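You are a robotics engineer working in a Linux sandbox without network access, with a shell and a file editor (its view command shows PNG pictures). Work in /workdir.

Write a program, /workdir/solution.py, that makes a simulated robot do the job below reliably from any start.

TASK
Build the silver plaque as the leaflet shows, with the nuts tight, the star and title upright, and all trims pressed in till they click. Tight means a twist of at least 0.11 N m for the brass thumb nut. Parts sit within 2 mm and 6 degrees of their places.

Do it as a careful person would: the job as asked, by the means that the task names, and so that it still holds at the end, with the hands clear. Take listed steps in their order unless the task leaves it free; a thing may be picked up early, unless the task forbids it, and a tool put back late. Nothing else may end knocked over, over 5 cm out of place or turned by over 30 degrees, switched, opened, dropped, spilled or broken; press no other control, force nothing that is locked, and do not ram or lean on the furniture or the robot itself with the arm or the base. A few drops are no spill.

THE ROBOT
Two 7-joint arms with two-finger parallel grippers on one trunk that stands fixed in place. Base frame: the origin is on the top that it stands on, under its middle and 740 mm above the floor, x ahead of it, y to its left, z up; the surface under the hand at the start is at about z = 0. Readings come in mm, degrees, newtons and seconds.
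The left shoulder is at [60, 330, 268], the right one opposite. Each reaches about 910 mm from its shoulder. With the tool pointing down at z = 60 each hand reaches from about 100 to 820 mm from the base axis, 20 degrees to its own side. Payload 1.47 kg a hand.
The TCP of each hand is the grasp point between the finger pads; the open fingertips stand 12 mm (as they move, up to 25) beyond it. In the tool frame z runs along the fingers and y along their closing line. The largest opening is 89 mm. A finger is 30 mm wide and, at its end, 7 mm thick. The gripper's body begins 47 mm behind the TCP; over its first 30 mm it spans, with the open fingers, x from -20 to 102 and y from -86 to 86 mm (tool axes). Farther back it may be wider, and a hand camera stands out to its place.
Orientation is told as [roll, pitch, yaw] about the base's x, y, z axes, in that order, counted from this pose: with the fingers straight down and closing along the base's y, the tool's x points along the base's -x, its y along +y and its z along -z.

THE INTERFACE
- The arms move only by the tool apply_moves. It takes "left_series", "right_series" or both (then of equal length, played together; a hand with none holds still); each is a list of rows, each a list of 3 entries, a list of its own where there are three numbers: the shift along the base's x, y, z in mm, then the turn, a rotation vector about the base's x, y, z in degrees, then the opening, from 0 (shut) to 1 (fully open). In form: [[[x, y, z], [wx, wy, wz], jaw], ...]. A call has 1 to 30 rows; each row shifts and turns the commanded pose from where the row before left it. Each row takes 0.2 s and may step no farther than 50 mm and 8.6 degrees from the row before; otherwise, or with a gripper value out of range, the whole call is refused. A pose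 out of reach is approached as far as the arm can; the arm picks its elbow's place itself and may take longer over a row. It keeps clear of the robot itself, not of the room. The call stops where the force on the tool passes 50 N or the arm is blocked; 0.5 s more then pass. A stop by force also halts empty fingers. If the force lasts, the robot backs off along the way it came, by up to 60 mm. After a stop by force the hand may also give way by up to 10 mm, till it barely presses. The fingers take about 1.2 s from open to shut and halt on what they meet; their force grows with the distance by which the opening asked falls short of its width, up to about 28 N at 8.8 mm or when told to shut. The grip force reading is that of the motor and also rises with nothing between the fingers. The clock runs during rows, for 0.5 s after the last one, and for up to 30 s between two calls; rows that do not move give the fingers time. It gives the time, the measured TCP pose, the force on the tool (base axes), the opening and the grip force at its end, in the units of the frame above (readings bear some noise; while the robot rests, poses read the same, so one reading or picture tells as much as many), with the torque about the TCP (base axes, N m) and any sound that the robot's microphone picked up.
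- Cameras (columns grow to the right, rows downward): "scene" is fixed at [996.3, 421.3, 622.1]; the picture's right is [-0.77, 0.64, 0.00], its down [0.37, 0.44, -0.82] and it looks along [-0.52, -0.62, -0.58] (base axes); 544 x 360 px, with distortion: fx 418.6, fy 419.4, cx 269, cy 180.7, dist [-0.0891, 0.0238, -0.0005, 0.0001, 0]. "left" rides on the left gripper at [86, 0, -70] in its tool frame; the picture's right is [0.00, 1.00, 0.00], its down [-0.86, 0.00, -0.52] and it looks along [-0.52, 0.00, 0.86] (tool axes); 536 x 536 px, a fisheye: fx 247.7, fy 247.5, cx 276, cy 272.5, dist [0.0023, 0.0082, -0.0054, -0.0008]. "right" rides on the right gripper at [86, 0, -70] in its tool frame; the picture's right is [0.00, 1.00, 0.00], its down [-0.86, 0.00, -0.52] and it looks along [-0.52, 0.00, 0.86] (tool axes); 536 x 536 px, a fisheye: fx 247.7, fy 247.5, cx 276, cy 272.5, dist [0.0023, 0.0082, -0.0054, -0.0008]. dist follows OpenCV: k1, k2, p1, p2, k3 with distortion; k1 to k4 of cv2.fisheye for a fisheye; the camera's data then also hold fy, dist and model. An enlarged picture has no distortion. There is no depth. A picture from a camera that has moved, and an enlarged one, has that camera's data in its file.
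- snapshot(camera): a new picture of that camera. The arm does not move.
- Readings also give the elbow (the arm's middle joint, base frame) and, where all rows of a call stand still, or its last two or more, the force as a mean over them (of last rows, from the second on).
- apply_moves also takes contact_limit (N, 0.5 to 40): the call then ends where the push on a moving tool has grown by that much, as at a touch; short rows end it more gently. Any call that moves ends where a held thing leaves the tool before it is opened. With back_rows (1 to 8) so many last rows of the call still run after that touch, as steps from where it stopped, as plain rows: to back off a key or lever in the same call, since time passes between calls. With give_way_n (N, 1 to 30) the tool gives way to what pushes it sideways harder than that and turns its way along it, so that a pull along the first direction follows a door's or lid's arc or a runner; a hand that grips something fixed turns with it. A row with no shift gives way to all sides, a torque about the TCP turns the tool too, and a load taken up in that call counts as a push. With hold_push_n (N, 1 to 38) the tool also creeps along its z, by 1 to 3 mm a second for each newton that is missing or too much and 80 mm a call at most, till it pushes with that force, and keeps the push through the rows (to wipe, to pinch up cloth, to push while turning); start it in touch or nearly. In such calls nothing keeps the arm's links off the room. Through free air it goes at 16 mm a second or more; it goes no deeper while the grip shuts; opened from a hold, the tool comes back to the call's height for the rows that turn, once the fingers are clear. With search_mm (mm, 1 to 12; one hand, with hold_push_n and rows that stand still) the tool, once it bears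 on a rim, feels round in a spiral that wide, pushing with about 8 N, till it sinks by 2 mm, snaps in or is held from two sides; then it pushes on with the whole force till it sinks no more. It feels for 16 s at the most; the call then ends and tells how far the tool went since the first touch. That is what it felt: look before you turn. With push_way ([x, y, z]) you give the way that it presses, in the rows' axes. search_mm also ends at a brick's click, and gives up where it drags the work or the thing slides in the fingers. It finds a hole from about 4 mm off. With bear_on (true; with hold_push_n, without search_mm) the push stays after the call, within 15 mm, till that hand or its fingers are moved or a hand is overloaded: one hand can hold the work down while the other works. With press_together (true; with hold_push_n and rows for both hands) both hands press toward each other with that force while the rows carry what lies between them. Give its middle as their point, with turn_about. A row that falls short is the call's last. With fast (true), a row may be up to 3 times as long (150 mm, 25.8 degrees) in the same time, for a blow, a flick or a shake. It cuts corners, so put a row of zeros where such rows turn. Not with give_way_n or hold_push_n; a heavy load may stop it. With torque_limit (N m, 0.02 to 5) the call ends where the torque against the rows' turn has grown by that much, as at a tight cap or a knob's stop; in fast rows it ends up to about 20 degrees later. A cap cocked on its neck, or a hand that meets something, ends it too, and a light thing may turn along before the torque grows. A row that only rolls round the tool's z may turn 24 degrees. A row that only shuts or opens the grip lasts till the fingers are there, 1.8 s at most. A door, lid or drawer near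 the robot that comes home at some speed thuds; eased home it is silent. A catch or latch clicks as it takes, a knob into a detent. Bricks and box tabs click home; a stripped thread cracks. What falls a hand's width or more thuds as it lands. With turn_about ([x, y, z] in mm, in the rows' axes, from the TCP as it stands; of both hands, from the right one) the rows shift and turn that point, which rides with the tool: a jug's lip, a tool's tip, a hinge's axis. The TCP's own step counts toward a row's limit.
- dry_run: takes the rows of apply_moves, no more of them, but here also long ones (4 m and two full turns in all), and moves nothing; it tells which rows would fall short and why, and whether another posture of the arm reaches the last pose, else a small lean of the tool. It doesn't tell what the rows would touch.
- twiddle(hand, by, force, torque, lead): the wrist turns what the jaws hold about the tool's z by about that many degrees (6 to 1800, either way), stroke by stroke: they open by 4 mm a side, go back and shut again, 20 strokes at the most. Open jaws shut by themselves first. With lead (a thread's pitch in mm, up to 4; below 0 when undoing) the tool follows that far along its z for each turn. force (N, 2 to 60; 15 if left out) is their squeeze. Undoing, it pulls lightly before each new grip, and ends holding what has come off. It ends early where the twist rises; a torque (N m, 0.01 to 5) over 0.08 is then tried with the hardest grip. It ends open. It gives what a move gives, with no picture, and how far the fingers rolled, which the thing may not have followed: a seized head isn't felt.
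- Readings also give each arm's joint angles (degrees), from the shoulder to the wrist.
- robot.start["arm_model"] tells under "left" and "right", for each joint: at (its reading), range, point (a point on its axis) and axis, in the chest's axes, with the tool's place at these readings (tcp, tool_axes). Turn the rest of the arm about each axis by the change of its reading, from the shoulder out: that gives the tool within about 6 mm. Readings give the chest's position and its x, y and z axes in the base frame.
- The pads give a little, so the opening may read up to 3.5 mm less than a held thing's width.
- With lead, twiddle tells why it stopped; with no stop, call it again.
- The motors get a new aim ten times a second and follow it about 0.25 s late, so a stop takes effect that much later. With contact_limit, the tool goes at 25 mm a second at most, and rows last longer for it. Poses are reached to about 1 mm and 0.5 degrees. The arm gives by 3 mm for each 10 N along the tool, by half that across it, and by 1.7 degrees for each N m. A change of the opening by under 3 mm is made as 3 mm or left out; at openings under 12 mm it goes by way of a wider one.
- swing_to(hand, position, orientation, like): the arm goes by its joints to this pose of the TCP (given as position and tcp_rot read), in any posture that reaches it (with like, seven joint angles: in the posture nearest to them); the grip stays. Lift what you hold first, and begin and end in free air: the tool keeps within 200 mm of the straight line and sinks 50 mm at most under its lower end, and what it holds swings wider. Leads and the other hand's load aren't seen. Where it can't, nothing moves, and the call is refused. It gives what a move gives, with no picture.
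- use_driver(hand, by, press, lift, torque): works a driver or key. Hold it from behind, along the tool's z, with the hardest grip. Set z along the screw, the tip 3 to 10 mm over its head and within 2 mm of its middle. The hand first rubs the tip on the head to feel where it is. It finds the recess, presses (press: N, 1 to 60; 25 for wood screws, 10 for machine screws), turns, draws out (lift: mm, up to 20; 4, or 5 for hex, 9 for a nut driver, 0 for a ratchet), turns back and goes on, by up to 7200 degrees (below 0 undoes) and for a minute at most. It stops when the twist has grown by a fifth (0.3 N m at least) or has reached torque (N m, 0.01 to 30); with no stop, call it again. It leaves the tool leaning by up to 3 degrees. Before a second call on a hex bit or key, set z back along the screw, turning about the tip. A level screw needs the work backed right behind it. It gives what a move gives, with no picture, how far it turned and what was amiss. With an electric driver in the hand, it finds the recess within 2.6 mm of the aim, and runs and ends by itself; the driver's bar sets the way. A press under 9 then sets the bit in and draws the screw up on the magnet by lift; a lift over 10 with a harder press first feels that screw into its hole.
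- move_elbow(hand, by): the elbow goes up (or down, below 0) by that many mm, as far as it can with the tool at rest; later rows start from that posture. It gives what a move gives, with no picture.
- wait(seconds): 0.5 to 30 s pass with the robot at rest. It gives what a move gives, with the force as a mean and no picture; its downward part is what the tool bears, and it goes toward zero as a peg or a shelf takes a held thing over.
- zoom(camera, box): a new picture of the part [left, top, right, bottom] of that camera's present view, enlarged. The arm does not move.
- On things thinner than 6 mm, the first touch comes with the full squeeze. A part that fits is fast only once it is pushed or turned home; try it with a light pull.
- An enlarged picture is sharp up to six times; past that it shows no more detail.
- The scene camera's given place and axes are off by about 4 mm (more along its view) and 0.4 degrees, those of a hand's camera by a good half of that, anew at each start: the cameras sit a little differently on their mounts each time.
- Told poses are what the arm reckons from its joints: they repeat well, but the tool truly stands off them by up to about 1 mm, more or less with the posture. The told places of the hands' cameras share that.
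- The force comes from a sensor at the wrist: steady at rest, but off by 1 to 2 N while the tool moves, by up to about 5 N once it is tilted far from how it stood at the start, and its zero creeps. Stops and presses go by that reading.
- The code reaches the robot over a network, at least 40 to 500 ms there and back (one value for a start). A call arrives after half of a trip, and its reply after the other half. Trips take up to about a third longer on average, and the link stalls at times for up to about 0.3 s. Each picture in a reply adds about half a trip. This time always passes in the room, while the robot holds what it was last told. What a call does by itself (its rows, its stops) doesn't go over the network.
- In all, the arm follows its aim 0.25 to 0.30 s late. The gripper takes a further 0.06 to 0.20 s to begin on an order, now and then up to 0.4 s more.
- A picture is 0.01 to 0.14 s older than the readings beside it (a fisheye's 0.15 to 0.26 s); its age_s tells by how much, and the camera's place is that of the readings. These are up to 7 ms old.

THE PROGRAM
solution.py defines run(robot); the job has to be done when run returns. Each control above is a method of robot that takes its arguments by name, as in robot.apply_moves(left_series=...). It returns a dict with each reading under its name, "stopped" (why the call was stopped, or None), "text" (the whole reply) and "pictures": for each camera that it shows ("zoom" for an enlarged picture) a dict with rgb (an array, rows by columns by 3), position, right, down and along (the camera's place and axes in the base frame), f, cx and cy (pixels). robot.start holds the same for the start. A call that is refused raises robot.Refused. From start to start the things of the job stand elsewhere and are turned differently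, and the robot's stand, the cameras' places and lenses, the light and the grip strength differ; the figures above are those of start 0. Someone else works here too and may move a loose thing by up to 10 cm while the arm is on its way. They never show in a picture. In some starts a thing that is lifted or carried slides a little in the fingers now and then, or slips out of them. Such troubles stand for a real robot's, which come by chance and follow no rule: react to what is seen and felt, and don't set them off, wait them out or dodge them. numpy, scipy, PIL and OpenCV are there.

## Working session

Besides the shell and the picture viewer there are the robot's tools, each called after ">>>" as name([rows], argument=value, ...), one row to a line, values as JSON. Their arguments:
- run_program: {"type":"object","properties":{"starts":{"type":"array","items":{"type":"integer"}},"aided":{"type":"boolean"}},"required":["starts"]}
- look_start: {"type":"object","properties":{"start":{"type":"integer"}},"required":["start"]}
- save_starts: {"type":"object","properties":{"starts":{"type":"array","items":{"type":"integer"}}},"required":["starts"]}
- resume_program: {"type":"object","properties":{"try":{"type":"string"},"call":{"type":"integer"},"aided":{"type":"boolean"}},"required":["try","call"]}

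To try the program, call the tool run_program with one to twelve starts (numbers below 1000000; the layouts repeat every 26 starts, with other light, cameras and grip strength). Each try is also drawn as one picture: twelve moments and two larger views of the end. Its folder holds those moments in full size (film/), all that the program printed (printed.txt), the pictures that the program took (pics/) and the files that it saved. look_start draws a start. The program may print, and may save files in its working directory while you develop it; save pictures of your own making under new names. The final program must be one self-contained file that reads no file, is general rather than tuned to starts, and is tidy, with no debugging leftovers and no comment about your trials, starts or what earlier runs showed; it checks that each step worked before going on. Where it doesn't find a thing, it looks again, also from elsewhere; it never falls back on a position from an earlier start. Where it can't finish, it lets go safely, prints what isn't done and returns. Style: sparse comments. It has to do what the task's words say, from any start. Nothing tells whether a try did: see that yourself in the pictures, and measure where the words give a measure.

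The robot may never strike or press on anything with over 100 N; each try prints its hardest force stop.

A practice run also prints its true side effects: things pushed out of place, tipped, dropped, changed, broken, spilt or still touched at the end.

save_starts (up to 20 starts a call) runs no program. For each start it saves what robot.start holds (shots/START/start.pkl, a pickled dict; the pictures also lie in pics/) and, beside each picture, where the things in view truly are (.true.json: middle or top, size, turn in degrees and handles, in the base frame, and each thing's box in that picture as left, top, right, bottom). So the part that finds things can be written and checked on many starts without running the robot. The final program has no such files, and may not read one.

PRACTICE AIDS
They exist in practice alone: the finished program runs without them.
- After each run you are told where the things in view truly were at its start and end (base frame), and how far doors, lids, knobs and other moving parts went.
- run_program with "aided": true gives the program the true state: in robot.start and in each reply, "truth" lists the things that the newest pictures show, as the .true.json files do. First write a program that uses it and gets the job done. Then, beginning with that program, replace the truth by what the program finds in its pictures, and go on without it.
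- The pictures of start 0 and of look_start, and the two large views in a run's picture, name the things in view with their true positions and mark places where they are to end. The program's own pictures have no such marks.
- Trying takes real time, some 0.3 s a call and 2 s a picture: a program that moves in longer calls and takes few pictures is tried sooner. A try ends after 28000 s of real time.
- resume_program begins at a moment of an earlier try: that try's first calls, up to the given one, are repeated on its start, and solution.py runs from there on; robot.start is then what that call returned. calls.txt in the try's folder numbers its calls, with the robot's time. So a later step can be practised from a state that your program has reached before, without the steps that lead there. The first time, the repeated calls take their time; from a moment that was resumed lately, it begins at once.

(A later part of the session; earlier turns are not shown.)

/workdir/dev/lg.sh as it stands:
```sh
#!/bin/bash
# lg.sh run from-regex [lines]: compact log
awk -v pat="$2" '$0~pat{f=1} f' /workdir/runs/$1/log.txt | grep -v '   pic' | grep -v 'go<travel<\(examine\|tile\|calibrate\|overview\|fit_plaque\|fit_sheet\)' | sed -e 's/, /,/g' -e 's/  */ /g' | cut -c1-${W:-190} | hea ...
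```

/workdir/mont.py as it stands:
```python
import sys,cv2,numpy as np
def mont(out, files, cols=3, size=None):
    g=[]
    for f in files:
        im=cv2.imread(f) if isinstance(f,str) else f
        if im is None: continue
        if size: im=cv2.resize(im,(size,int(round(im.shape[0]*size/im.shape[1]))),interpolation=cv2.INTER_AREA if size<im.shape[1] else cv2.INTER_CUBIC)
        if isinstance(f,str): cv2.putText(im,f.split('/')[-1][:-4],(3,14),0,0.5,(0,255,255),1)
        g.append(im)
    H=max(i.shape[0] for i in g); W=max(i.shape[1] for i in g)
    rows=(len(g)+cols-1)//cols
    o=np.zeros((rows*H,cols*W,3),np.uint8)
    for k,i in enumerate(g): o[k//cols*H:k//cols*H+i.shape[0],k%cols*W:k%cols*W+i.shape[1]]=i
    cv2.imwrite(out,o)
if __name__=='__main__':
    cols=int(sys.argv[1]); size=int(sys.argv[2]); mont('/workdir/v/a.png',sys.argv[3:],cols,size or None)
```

View /workdir/v/a.png

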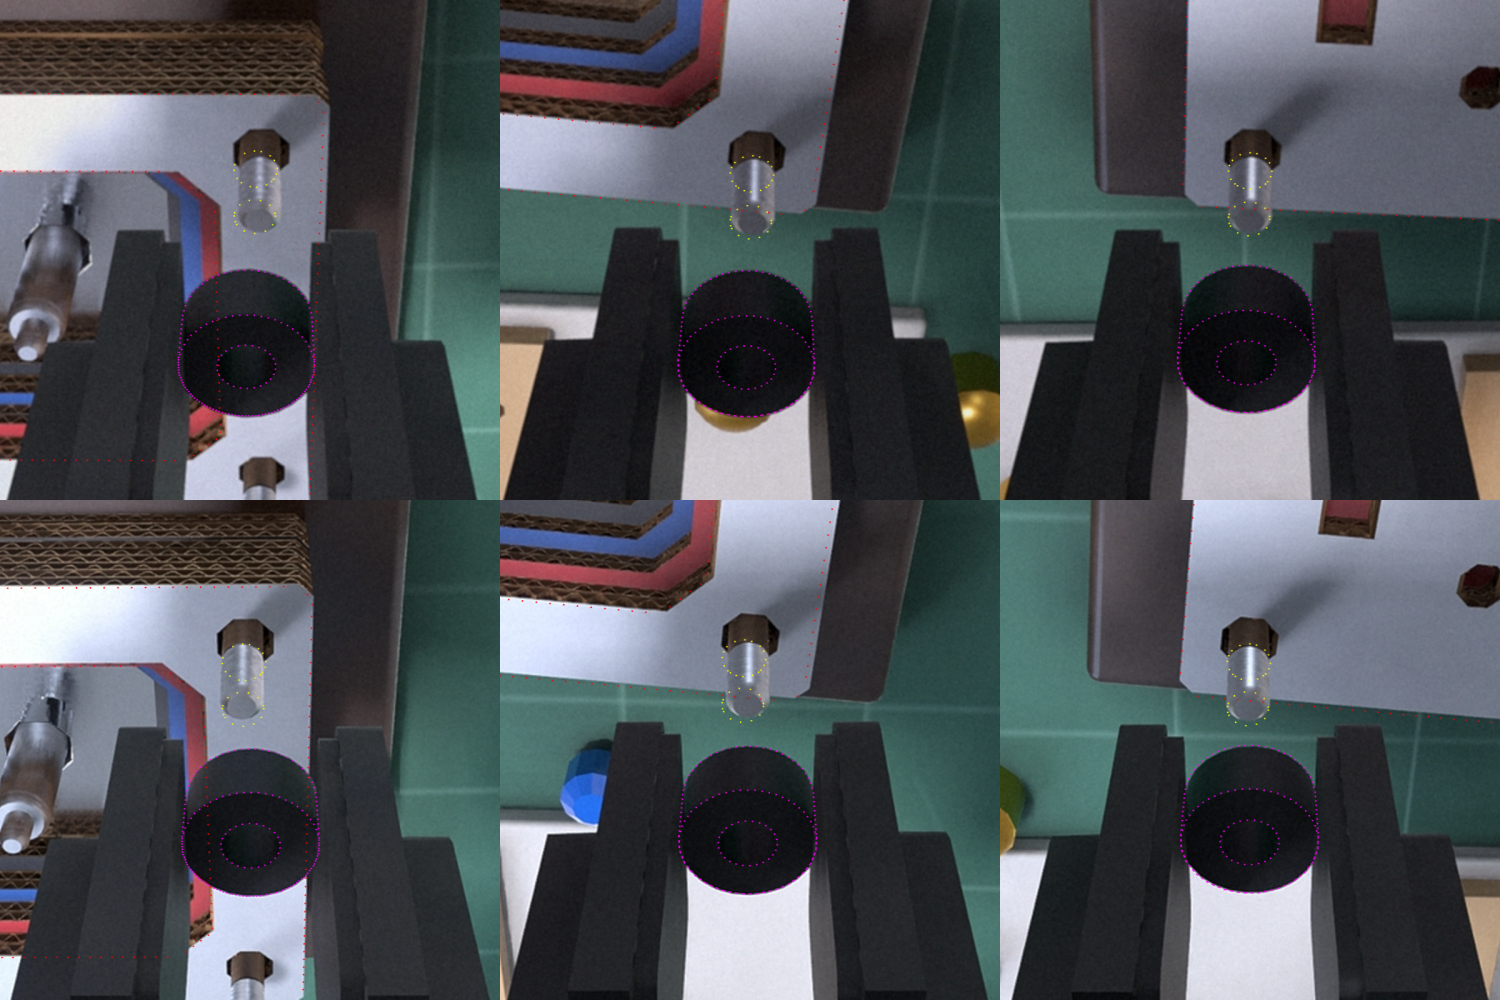

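```bash
cd /workdir; for s in 32 36 38; do grep -B5 -A7 -m1 'TROUBLE' runs/019_start$s/log.txt | grep -v '   pic' | sed -e 's/, /,/g' -e 's/  */ /g' -e 's/the commanded pose[^"]*link//' | cut -c1-330; grep 'fit fit_sheet' runs/019_start$s/log.txt | tail -3 | cut -c1-170; echo; done; python3 mont.py 3 500 $(for s in 32 36 38; do ls runs/019_start$s/[0-9]*_fit_sheet.png | tail -1; done)
```

```text
#161 250s r settle<take<drop_in 3 [427.9,-305.2,45.9] [0.1,0.0,-89.7] F [-0.3,0.3,-0.2] Tz -0.03 gap 66.9 0.1 j7 -92.0 
#162 251s r feel<take<drop_in 4 [428.2,-305.8,36.1] [0.1,0.0,-89.7] F [-0.1,0.1,-0.4] Tz -0.03 gap 66.9 0.1 j7 -96.7 
#163 253s r grip<take<drop_in 1 [428.2,-305.8,36.3] [0.2,0.0,-90.2] F [-0.3,0.2,-0.2] Tz -0.02 gap 59.1 27.3 j7 -96.2 
#164 254s r feel<rise<take 4 [429.0,-305.4,50.1] [0.2,0.1,-90.2] F [-0.5,0.4,-0.8] Tz -0.03 gap 59.1 27.1 j7 -90.1 
#165 256s r go<travel<fit_plaque 8 [412.1,-137.8,136.0] [-0.1,-0.1,-89.8] F [0.1,0.3,-0.1] Tz -0.03 gap 51.3 0.1 j7 -56.1 ['stopped in row 8 (right hand): the held thing left the tool; the commanded pose is now the measured one']
!!!! TROUBLE the brown card has slipped out ['lay','drop_in','see_plaque','fit_plaque','travel','go','play']
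#166 257s r grip<release<let_go 1 [412.0,-137.8,135.8] [-0.1,-0.1,-89.7] F [0.0,0.2,-0.5] Tz -0.04 gap 56.4 0.0 j7 -56.3 
#167 259s r feel<rise<release 4 [412.2,-138.3,150.2] [-0.1,-0.1,-89.7] F [-0.4,0.3,-0.7] Tz -0.05 gap 56.4 0.0 j7 -55.2 
#168 260s r go<travel<let_go 2 [412.2,-138.3,149.9] [-0.1,-0.1,-89.7] F [-0.5,0.3,-0.3] Tz -0.05 gap 56.4 0.0 j7 -55.2 
#170 263s r go<travel<fit_sheet 4 [387.9,-237.2,134.5] [-0.1,0.0,-89.9] F [-0.5,0.4,-0.8] Tz -0.03 gap 56.4 0.0 j7 -57.6 
 fit fit_sheet<see_sheet<drop_in [ 388.72 -149.34 19.87] tilt 0 yaw -179.1 d [0.72 2.11 5.87 0. 0. 0.89] q 0.98
   fit fit_sheet<see_sheet<drop_in [ 389.58 -146.99   19.69] tilt 0 yaw -179.4 d [ 0.62  1.9   5.69  0.    0.   -0.35] q 0.97
   fit fit_sheet<see_sheet<drop_in [ 389.58 -146.99   19.69] tilt 0 yaw -179.4 d [ 0.62  1.9   5.69  0.    0.   -0.35] q 0.97
   fit fit_sheet<see_sheet<drop_in [ 389.63 -147.03   19.69] tilt 1 yaw -179.4 d [ 0.04 -0.04 -0.01  0.5   0.18 -0.  ] q 0.97

#306 562s r settle<take<drop_in 3 [584.8,-319.4,45.1] [0.4,0.1,-89.7] F [1.5,0.4,0.3] Tz 0.01 gap 71.6 0.1 j7 -83.0 
#307 564s r feel<take<drop_in 4 [585.3,-319.2,36.0] [0.4,0.1,-89.7] F [1.4,-0.1,0.2] Tz 0.01 gap 71.6 0.0 j7 -82.7 
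#308 565s r grip<take<drop_in 1 [585.7,-319.2,36.4] [0.4,0.0,-89.7] F [0.1,0.0,3.6] Tz 0.03 gap 64.0 21.8 j7 -82.7 
#309 567s r feel<rise<take 4 [585.4,-319.2,49.9] [0.4,0.0,-89.7] F [1.7,0.2,0.2] Tz 0.0 gap 64.0 22.4 j7 -83.1 
#310 570s r go<travel<fit_plaque 11 [444.2,-23.1,135.3] [0.4,0.0,-89.6] F [1.5,-0.1,-0.2] Tz 0.01 gap 55.3 0.2 j7 -46.1 ['stopped in row 11 (right hand): the held thing left the tool; the commanded pose is now the measured one']
!!!! TROUBLE the black card has slipped out ['lay','drop_in','see_plaque','fit_plaque','travel','go','play']
#311 571s r grip<release<let_go 1 [444.3,-23.3,135.2] [0.4,0.0,-89.7] F [1.4,0.1,0.2] Tz 0.0 gap 60.4 0.0 j7 -46.0 
#312 572s r feel<rise<release 4 [444.5,-22.6,149.8] [0.4,0.0,-89.7] F [1.7,0.1,0.1] Tz 0.0 gap 60.4 0.1 j7 -46.6 
#313 574s r go<travel<let_go 2 [444.4,-22.7,149.3] [0.4,-0.1,-89.7] F [1.6,0.4,0.0] Tz 0.0 gap 60.4 0.1 j7 -46.6 
#315 577s r go<travel<fit_sheet 4 [433.7,-164.3,135.1] [-0.2,0.0,-90.1] F [1.5,0.1,-0.1] Tz 0.0 gap 60.4 0.1 j7 -67.7 
 fit fit_sheet<see_sheet<drop_in [434.3 -76.41 19.35] tilt 0 yaw -179.5 d [0.3 1.12 5.35 0. 0. 0.46] q 0.86
   fit fit_sheet<see_sheet<drop_in [434.67 -76.04  19.33] tilt 0 yaw -179.5 d [-0.17 -0.01  5.33  0.    0.   -0.04] q 0.87
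   fit fit_sheet<see_sheet<drop_in [434.67 -76.04  19.33] tilt 0 yaw -179.5 d [-0.17 -0.01  5.33  0.    0.   -0.04] q 0.87
   fit fit_sheet<see_sheet<drop_in [434.7  -76.03  19.35] tilt 0 yaw -179.5 d [ 0.03  0.01  0.02 -0.08  0.1   0.01] q 0.87

#251 458s r settle<take<drop_in 3 [547.9,-90.6,47.4] [0.3,-0.1,-89.6] F [0.3,-0.1,-0.3] Tz 0.01 gap 60.0 0.1 j7 -57.6 
#252 460s r feel<take<drop_in 4 [548.5,-90.3,37.1] [0.3,-0.1,-89.6] F [-0.2,0.0,-0.3] Tz 0.0 gap 60.0 0.1 j7 -57.3 
#253 462s r grip<take<drop_in 1 [548.6,-90.3,37.6] [0.3,-0.1,-89.6] F [-0.2,-0.1,0.1] Tz 0.0 gap 52.0 21.8 j7 -57.3 
#254 463s r feel<rise<take 4 [547.4,-90.0,52.0] [0.3,-0.1,-89.6] F [-0.1,-0.3,-0.5] Tz -0.01 gap 52.0 21.3 j7 -57.6 
#255 465s r go<travel<fit_plaque 8 [402.7,-15.1,136.2] [0.5,-0.2,-89.7] F [-0.1,-0.4,-0.1] Tz -0.01 gap 43.6 0.0 j7 -44.8 ['stopped in row 8 (right hand): the held thing left the tool; the commanded pose is now the measured one']
!!!! TROUBLE the mirror tile has slipped out ['lay','drop_in','see_plaque','fit_plaque','travel','go','play']
#256 466s r grip<release<let_go 1 [402.7,-15.2,136.1] [0.5,-0.2,-89.7] F [-0.3,-0.2,-0.3] Tz -0.01 gap 48.4 0.1 j7 -44.8 
#257 468s r feel<rise<release 4 [402.1,-15.4,150.5] [0.6,-0.1,-89.7] F [-0.3,-0.1,-0.1] Tz 0.0 gap 48.4 0.0 j7 -45.5 
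#258 469s r go<travel<let_go 2 [402.9,-14.9,150.0] [0.1,0.2,-89.7] F [-0.5,-0.3,-0.3] Tz -0.01 gap 48.4 0.0 j7 -46.0 
#260 471s r go<travel<fit_sheet 4 [441.9,-104.2,135.2] [0.1,0.1,-89.8] F [-0.1,-0.2,-0.1] Tz 0.0 gap 48.4 0.0 j7 -59.0 
 fit fit_sheet<see_sheet<drop_in [444.09 -20.55 6.67] tilt 0 yaw -4.3 d [ 2.09 -3.22 -7.33 0. 0. -4.33] q 0.58
   fit fit_sheet<see_sheet<drop_in [442.04 -20.97  -3.75] tilt 0 yaw -7.7 d [ -1.62   0.71 -17.75   0.     0.    -0.31] q 0.55
   fit fit_sheet<see_sheet<drop_in [442.24 -21.    -3.91] tilt 0 yaw -7.6 d [ -1.43   0.68 -17.91   0.     0.    -0.14] q 0.55
   fit fit_sheet<see_sheet<drop_in [443.83 -21.51  10.51] tilt 22 yaw -7.4 d [  1.79  -0.54  14.26 -21.78   2.69   0.27] q 0.94
```

View /workdir/v/a.png

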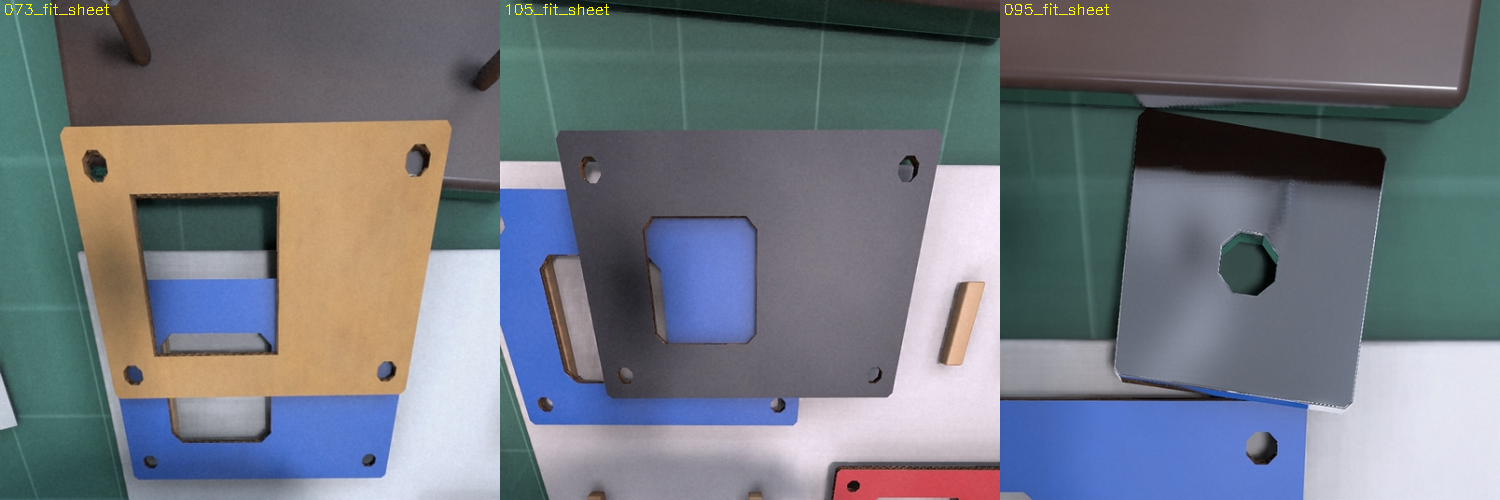

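```bash
cd /workdir; W=200 dev/lg.sh 019_start32 'TROUBLE' 400 | grep -v 'settle<\|feel<rise\|go<take\|go<travel\|fit fit_sheet\|ease<' | sed -e 's/; the commanded pose.*//' -e 's/(right hand): the force on th.*//' | head -32; echo; W=160 dev/lg.sh 019_start27 'step 8 ' 400 | grep 'fit \|TROUBLE\|TAKE' | head -30; python3 mont.py 4 400 $(ls runs/019_start27/[0-9]*.png | awk -F/ -v a=$(grep -A30 'step 8 ' runs/019_start27/log.txt | grep -m1 ' pic' | awk '{print substr($2,1,3)}') '$3>=a' | head -16 | awk 'NR==2||NR==3||NR==4||NR==7||NR==8||NR==10||NR==13||NR==16')
```

```text
!!!! TROUBLE the brown card has slipped out ['lay','drop_in','see_plaque','fit_plaque','travel','go','play']
 TAKE brown card [ 426.34 -148.76 35.86] yaw -89 held [ -0. -37.62 21.86] open 66.75 score 0.0
#174 267s r feel<take<drop_in 4 [426.9,-148.1,38.8] [0.1,0.1,-89.1] F [0.1,0.4,0.1] Tz -0.02 gap 66.3 0.2 j7 -78.2 ['stopped in row 4 
!!!! TROUBLE the fingers met something over the brown card ['lay','drop_in','_take2','take']
 TAKE brown card [ 426.59 -148.27 35.86] yaw -89 held [ -0. -37.62 21.86] open 66.75 score 0.0
#182 278s r feel<take<drop_in 4 [426.9,-148.4,38.6] [0.0,-0.1,-89.0] F [-0.6,-0.1,0.5] Tz -0.03 gap 66.9 0.3 j7 -79.0 ['stopped in row 4 
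!!!! TROUBLE the fingers met something over the brown card ['lay','drop_in','_take2','take']
 TAKE brown card [ 427.21 -146.6 35.86] yaw -89 held [ -0. -37.62 21.86] open 66.75 score 0.0
#190 288s r feel<take<drop_in 4 [427.4,-145.4,36.9] [-0.1,0.0,-89.5] F [-0.5,-0.1,0.5] Tz -0.06 gap 66.9 0.2 j7 -80.0 ['stopped in row 4 
#191 289s r feel<take<drop_in 1 [427.2,-146.8,38.6] [-0.1,0.0,-89.5] F [0.2,-0.1,0.9] Tz -0.04 gap 66.9 0.1 j7 -79.8 
#192 291s r grip<take<drop_in 1 [426.2,-146.0,38.6] [-0.3,0.2,-89.6] F [-1.9,1.5,3.1] Tz -0.11 gap 59.1 27.4 j7 -79.9 
 fit fit_plaque<see_plaque<drop_in [411.34 -52.23 -0.36] tilt 0 yaw 177.1 d [-0.75 0.25 -0.36 0. 0. 0.01] q 0.89
 fit fit_plaque<see_plaque<drop_in [411.06 -52.67 -0.36] tilt 0 yaw 177.1 d [-0.27 -0.44 0. 0. 0. 0. ] q 0.42
 fit fit_plaque<see_plaque<drop_in [411.87 -52.3 -0.36] tilt 0 yaw -2.9 d [ 0.53 -0.06 0. 0. 0. 0. ] q 0.21
 fit check_held<drop_in<lay [ 2.11 -38.82 23.89] tilt 179 yaw -69.3 d [ 1.92 -1.19 -0.71 -0.26 1.44 -1.5 ] q 0.30
 fit check_held<drop_in<lay [ 7.9 -37.22 16.63] tilt 175 yaw -144.5 d [ 7.71 0.41 -7.97 2.49 4.84 1.25] q 0.55
#198 298s r go<insert<drop_in 7 [447.9,-61.5,86.4] [1.6,-4.2,-91.7] F [0.2,-1.5,4.6] Tz 0.04 gap 59.1 27.0 j7 -63.0 
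#199 299s r go<insert<drop_in 2 [448.1,-60.1,84.7] [2.4,-5.0,-91.5] F [0.0,-2.8,6.8] Tz 0.18 gap 59.1 27.5 j7 -62.1 
#203 304s r feel<insert<drop_in 8 [446.5,-58.8,83.2] [2.8,-5.1,-91.7] F [-0.2,0.2,0.7] Tz -0.07 gap 59.1 26.7 j7 -61.0 ['stopped in row 4 
#204 308s r search<insert<drop_in 3 [448.5,-58.9,74.9] [1.0,-2.4,-91.7] F [-1.0,0.1,-0.5] Tz -0.07 gap 59.1 27.3 j7 -65.2 ['the right tool went since the first touch: [1.7,0.3,-7.3]','stopped in row 3
#205 309s r feel<insert<drop_in 19 [448.6,-58.7,74.9] [1.1,-2.3,-91.7] F [-0.6,0.0,-0.3] Tz -0.05 gap 59.1 27.4 j7 -65.2 ['stopped in row 2 
#209 317s r feel<touch<lay 28 [433.6,-52.0,73.9] [-0.1,-0.1,-93.0] F [-0.3,-0.7,-0.1] Tz -0.04 gap 0.0 21.5 j7 -64.0 ['stopped in row 14 (right hand): the force on t']
#210 318s r press<lay 3 [434.0,-51.8,73.7] [-0.1,0.1,-93.0] F [-1.0,-0.8,3.7] Tz -0.03 gap 0.0 21.2 j7 -64.2 
#211 320s r press<lay 3 [434.1,-51.7,73.5] [0.0,0.2,-93.1] F [-1.2,-0.7,5.5] Tz -0.03 gap 0.0 21.3 j7 -64.2 
#212 321s r press<lay 3 [434.1,-51.7,73.4] [-0.1,0.1,-93.1] F [-2.3,-1.4,8.4] Tz -0.04 gap 0.0 21.2 j7 -64.2 
#218 328s r feel<touch<lay 28 [353.6,-49.6,93.6] [-0.1,0.0,-92.6] F [-0.3,-0.2,-0.3] Tz -0.02 gap 0.0 21.3 j7 -44.6 ['stopped in row 3 
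#219 330s r press<lay 3 [353.9,-49.4,93.4] [-0.1,0.0,-92.6] F [-1.3,-1.5,4.6] Tz -0.03 gap 0.0 21.0 j7 -44.8 
#220 331s r press<lay 3 [354.2,-49.1,93.3] [-0.1,0.1,-92.6] F [-1.2,-1.2,6.4] Tz -0.04 gap 0.0 20.7 j7 -44.8 
#226 342s r feel<touch<lay 28 [468.1,-54.5,65.3] [-0.1,0.0,-92.6] F [-0.3,0.2,0.4] Tz -0.03 gap 0.0 21.3 j7 -69.2 ['stopped in row 19 (right hand): the force on t']
#227 343s r press<lay 3 [468.4,-54.4,65.2] [-0.1,0.1,-92.7] F [-1.4,-0.2,4.0] Tz -0.02 gap 0.0 21.0 j7 -69.2 
#228 344s r press<lay 3 [468.4,-54.4,65.1] [0.0,0.1,-92.7] F [-1.3,-0.3,5.2] Tz -0.03 gap 0.0 21.2 j7 -69.2 
#229 345s r press<lay 3 [468.4,-54.3,64.9] [0.0,0.1,-92.7] F [-1.3,-1.6,7.6] Tz -0.03 gap 0.0 21.0 j7 -69.2 

 fit fit_sheet<see_sheet<drop_in [ 384.02 -417.88 14.1 ] tilt 0 yaw -179.8 d [-1.98 1.12 0.1 0. 0. 0.22] q 0.66
 fit fit_sheet<see_sheet<drop_in [ 390.08 -417.86 14.09] tilt 0 yaw -179.8 d [4.08 1.14 0.09 0. 0. 0.21] q 0.93
 fit fit_sheet<see_sheet<drop_in [ 390.14 -417.9 14.08] tilt 0 yaw -179.8 d [ 0.05 -0.04 -0.01 0.42 0.27 0.02] q 0.94
 TAKE silver card [ 429.83 -417.71 36.58] yaw 90 held [-0. 39.75 22.58] open 62.5 score 0.0
 fit fit_plaque<see_plaque<drop_in [414.85 -40.83 -17.47] tilt 0 yaw 5.1 d [ 6.55 6.56 -17.47 0. 0. 0.05] q 0.72
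 fit fit_plaque<see_plaque<drop_in [407.11 -41.4 -17.78] tilt 0 yaw 5.2 d [ 1.11 6.81 -17.78 0. 0. -0.79] q 0.68
 fit fit_plaque<see_plaque<drop_in [ 703.5 -233.84 -0.99] tilt 0 yaw 90.1 d [ 5.5 0.37 -0.99 0. 0. 0.14] q 0.21
 fit fit_plaque<see_plaque<drop_in [ 680.52 -349. 1.58] tilt 0 yaw 90.2 d [0.52 1.71 1.58 0. 0. 0.15] q 0.21
 fit fit_plaque<see_plaque<drop_in [ 680.11 -197.68 1.96] tilt 0 yaw 90.3 d [-1.89 1.03 1.96 0. 0. 3.27] q 0.24
 fit fit_plaque<see_plaque<drop_in [407.14 -41.95 -17.1 ] tilt 0 yaw 5.2 d [ 1.14 3.76 -17.1 0. 0. -0.76] q 0.64
 fit fit_plaque<see_plaque<drop_in [382.12 -44.15 -17.6 ] tilt 0 yaw 5.2 d [ 8.12 5.56 -17.6 0. 0. -0.78] q 0.51
 fit fit_plaque<see_plaque<drop_in [414.97 -41.34 -17.12] tilt 0 yaw 5.3 d [ 6.97 2.07 -17.12 0. 0. -0.73] q 0.65
 fit fit_plaque<see_plaque<drop_in [381.69 -54.03 -17.52] tilt 0 yaw 5.2 d [ -0.31 5.38 -17.52 0. 0. 5.19] q 0.46
 fit fit_plaque<see_plaque<drop_in [ 679.69 -459.51 0.09] tilt 0 yaw 90.3 d [-0.31 0.09 0.09 0. 0. 0.3 ] q 0.29
 fit fit_plaque<see_plaque<drop_in [ 681.91 -317.11 0.82] tilt 0 yaw 90.3 d [1.91 0.5 0.82 0. 0. 0.33] q 0.21
!!!! TROUBLE the plaque back is not to be seen ['lay','drop_in','see_plaque']
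 fit fit_sheet<see_sheet<drop_in [ 390.31 -417.45 14.73] tilt 0 yaw -179.6 d [ 0.31 -0.36 0.73 0. 0. 0.42] q 0.91
 fit fit_sheet<see_sheet<drop_in [ 390.31 -417.45 14.73] tilt 0 yaw -179.6 d [ 0.31 -0.36 0.73 0. 0. 0.42] q 0.91
 fit fit_sheet<see_sheet<drop_in [ 390.38 -417.47 14.72] tilt 0 yaw -179.6 d [ 0.07 -0.02 -0.01 0.32 0.32 0.01] q 0.93
 TAKE silver card [ 430.06 -417.16 36.58] yaw 90 held [-0. 39.75 22.58] open 62.5 score 0.0
 fit fit_plaque<see_plaque<drop_in [415.24 -41.46 -17.13] tilt 0 yaw 5.1 d [ 6.94 5.94 -17.13 0. 0. 0.03] q 0.70
 fit fit_plaque<see_plaque<drop_in [415.31 -41.16 -16.93] tilt 0 yaw 5.2 d [ 7.31 5.54 -16.93 0. 0. -0.83] q 0.71
 fit fit_plaque<see_plaque<drop_in [ 703.73 -219.86 -1.26] tilt 0 yaw 90.0 d [ 5.73 -1.15 -1.26 0. 0. -0.02] q 0.21
 fit fit_plaque<see_plaque<drop_in [ 681.67 -362.82 -0.14] tilt 0 yaw 89.7 d [ 1.67 -0.21 -0.14 0. 0. -0.27] q 0.21
 fit fit_plaque<see_plaque<drop_in [ 680.46 -198.83 4.87] tilt 0 yaw 89.7 d [-1.54 1.78 4.87 0. 0. 2.7 ] q 0.23
 fit fit_plaque<see_plaque<drop_in [407.28 -40.62 -16.14] tilt 0 yaw 5.2 d [ 1.28 6.49 -16.14 0. 0. -0.83] q 0.66
 fit fit_plaque<see_plaque<drop_in [382.84 -44.09 -17.36] tilt 0 yaw 5.2 d [ 10.84 5.02 -17.36 0. 0. 2.23] q 0.50
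 fit fit_plaque<see_plaque<drop_in [415.26 -40.87 -16.76] tilt 0 yaw 5.2 d [ 3.26 5.74 -16.76 0. 0. -0.78] q 0.70
!!!! TROUBLE the right hand did not get to [668. 131. 135.] ['lay','drop_in','see_plaque','<genexpr>','fit_plaque','travel','go']
!!!! TROUBLE the right hand did not get to [666. -15. 135.] ['lay','drop_in','see_sheet','fit_sheet','travel','go']
```

View /workdir/v/a.png

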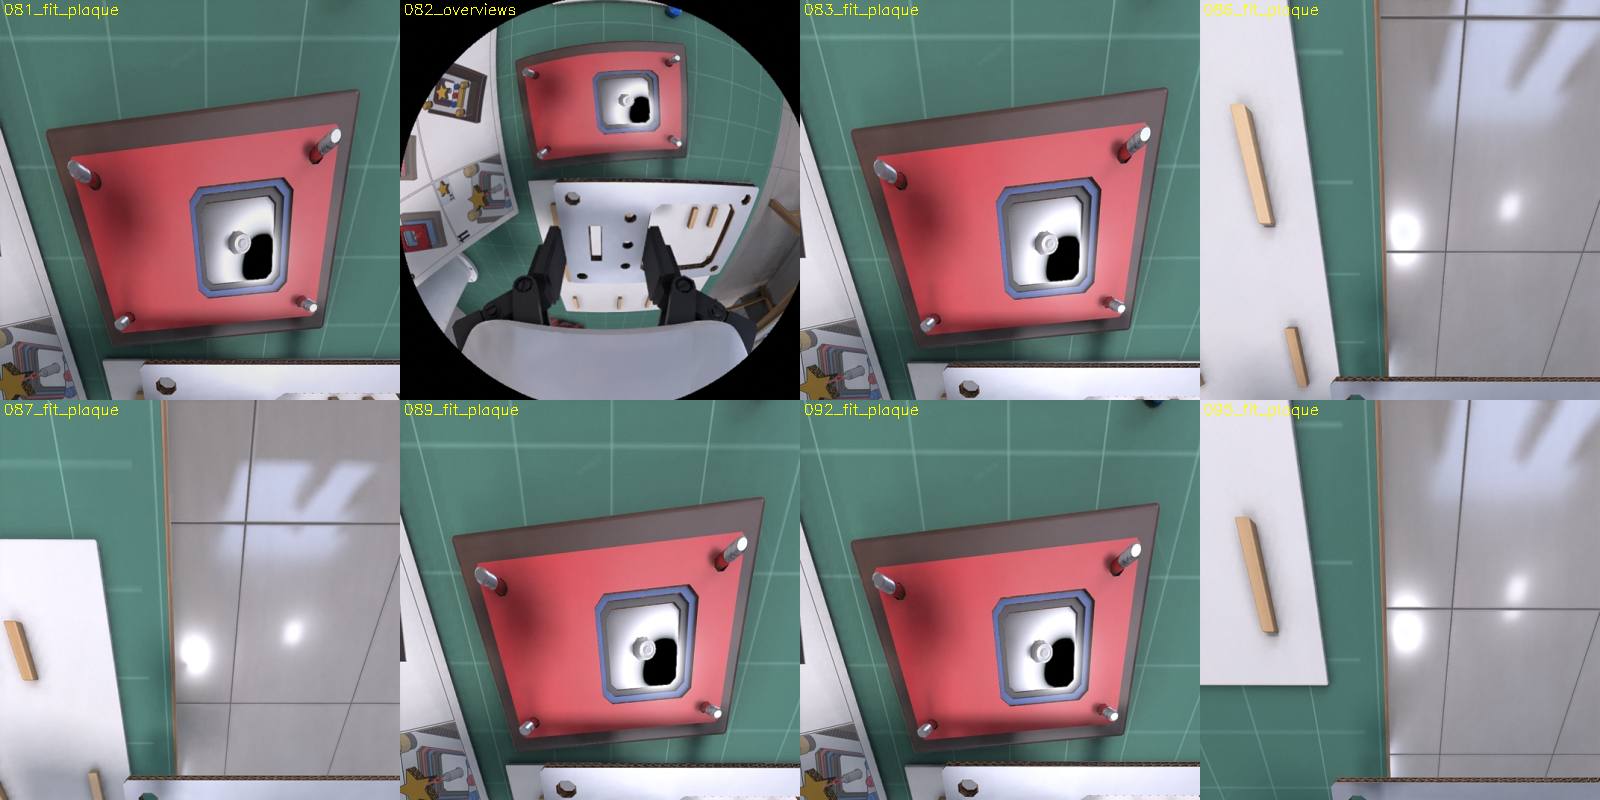

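```bash
cd /workdir && wc -l src/*.py dev/*.py
```

```text
    89 src/a_geometry.py
   255 src/b_vision.py
   110 src/c_parts.py
   256 src/d_finding.py
   216 src/e_arm.py
   103 src/f_planning.py
   219 src/g_bench.py
   480 src/h_job.py
    48 dev/base.py
    48 dev/dbg.py
    20 dev/e1.py
    36 dev/e10.py
    17 dev/e11.py
    56 dev/e12.py
    22 dev/e2.py
    27 dev/e3.py
    27 dev/e4.py
    26 dev/e5.py
    39 dev/e6.py
    25 dev/e7.py
    27 dev/e8.py
    26 dev/e9.py
    12 dev/full.py
    10 dev/fv.py
    25 dev/log.py
    78 dev/mock.py
     1 dev/r1.py
    36 dev/sm.py
  1728 dev/sol.py
    15 dev/st15.py
    78 dev/trace.py
    34 dev/vis.py
  4189 total
```

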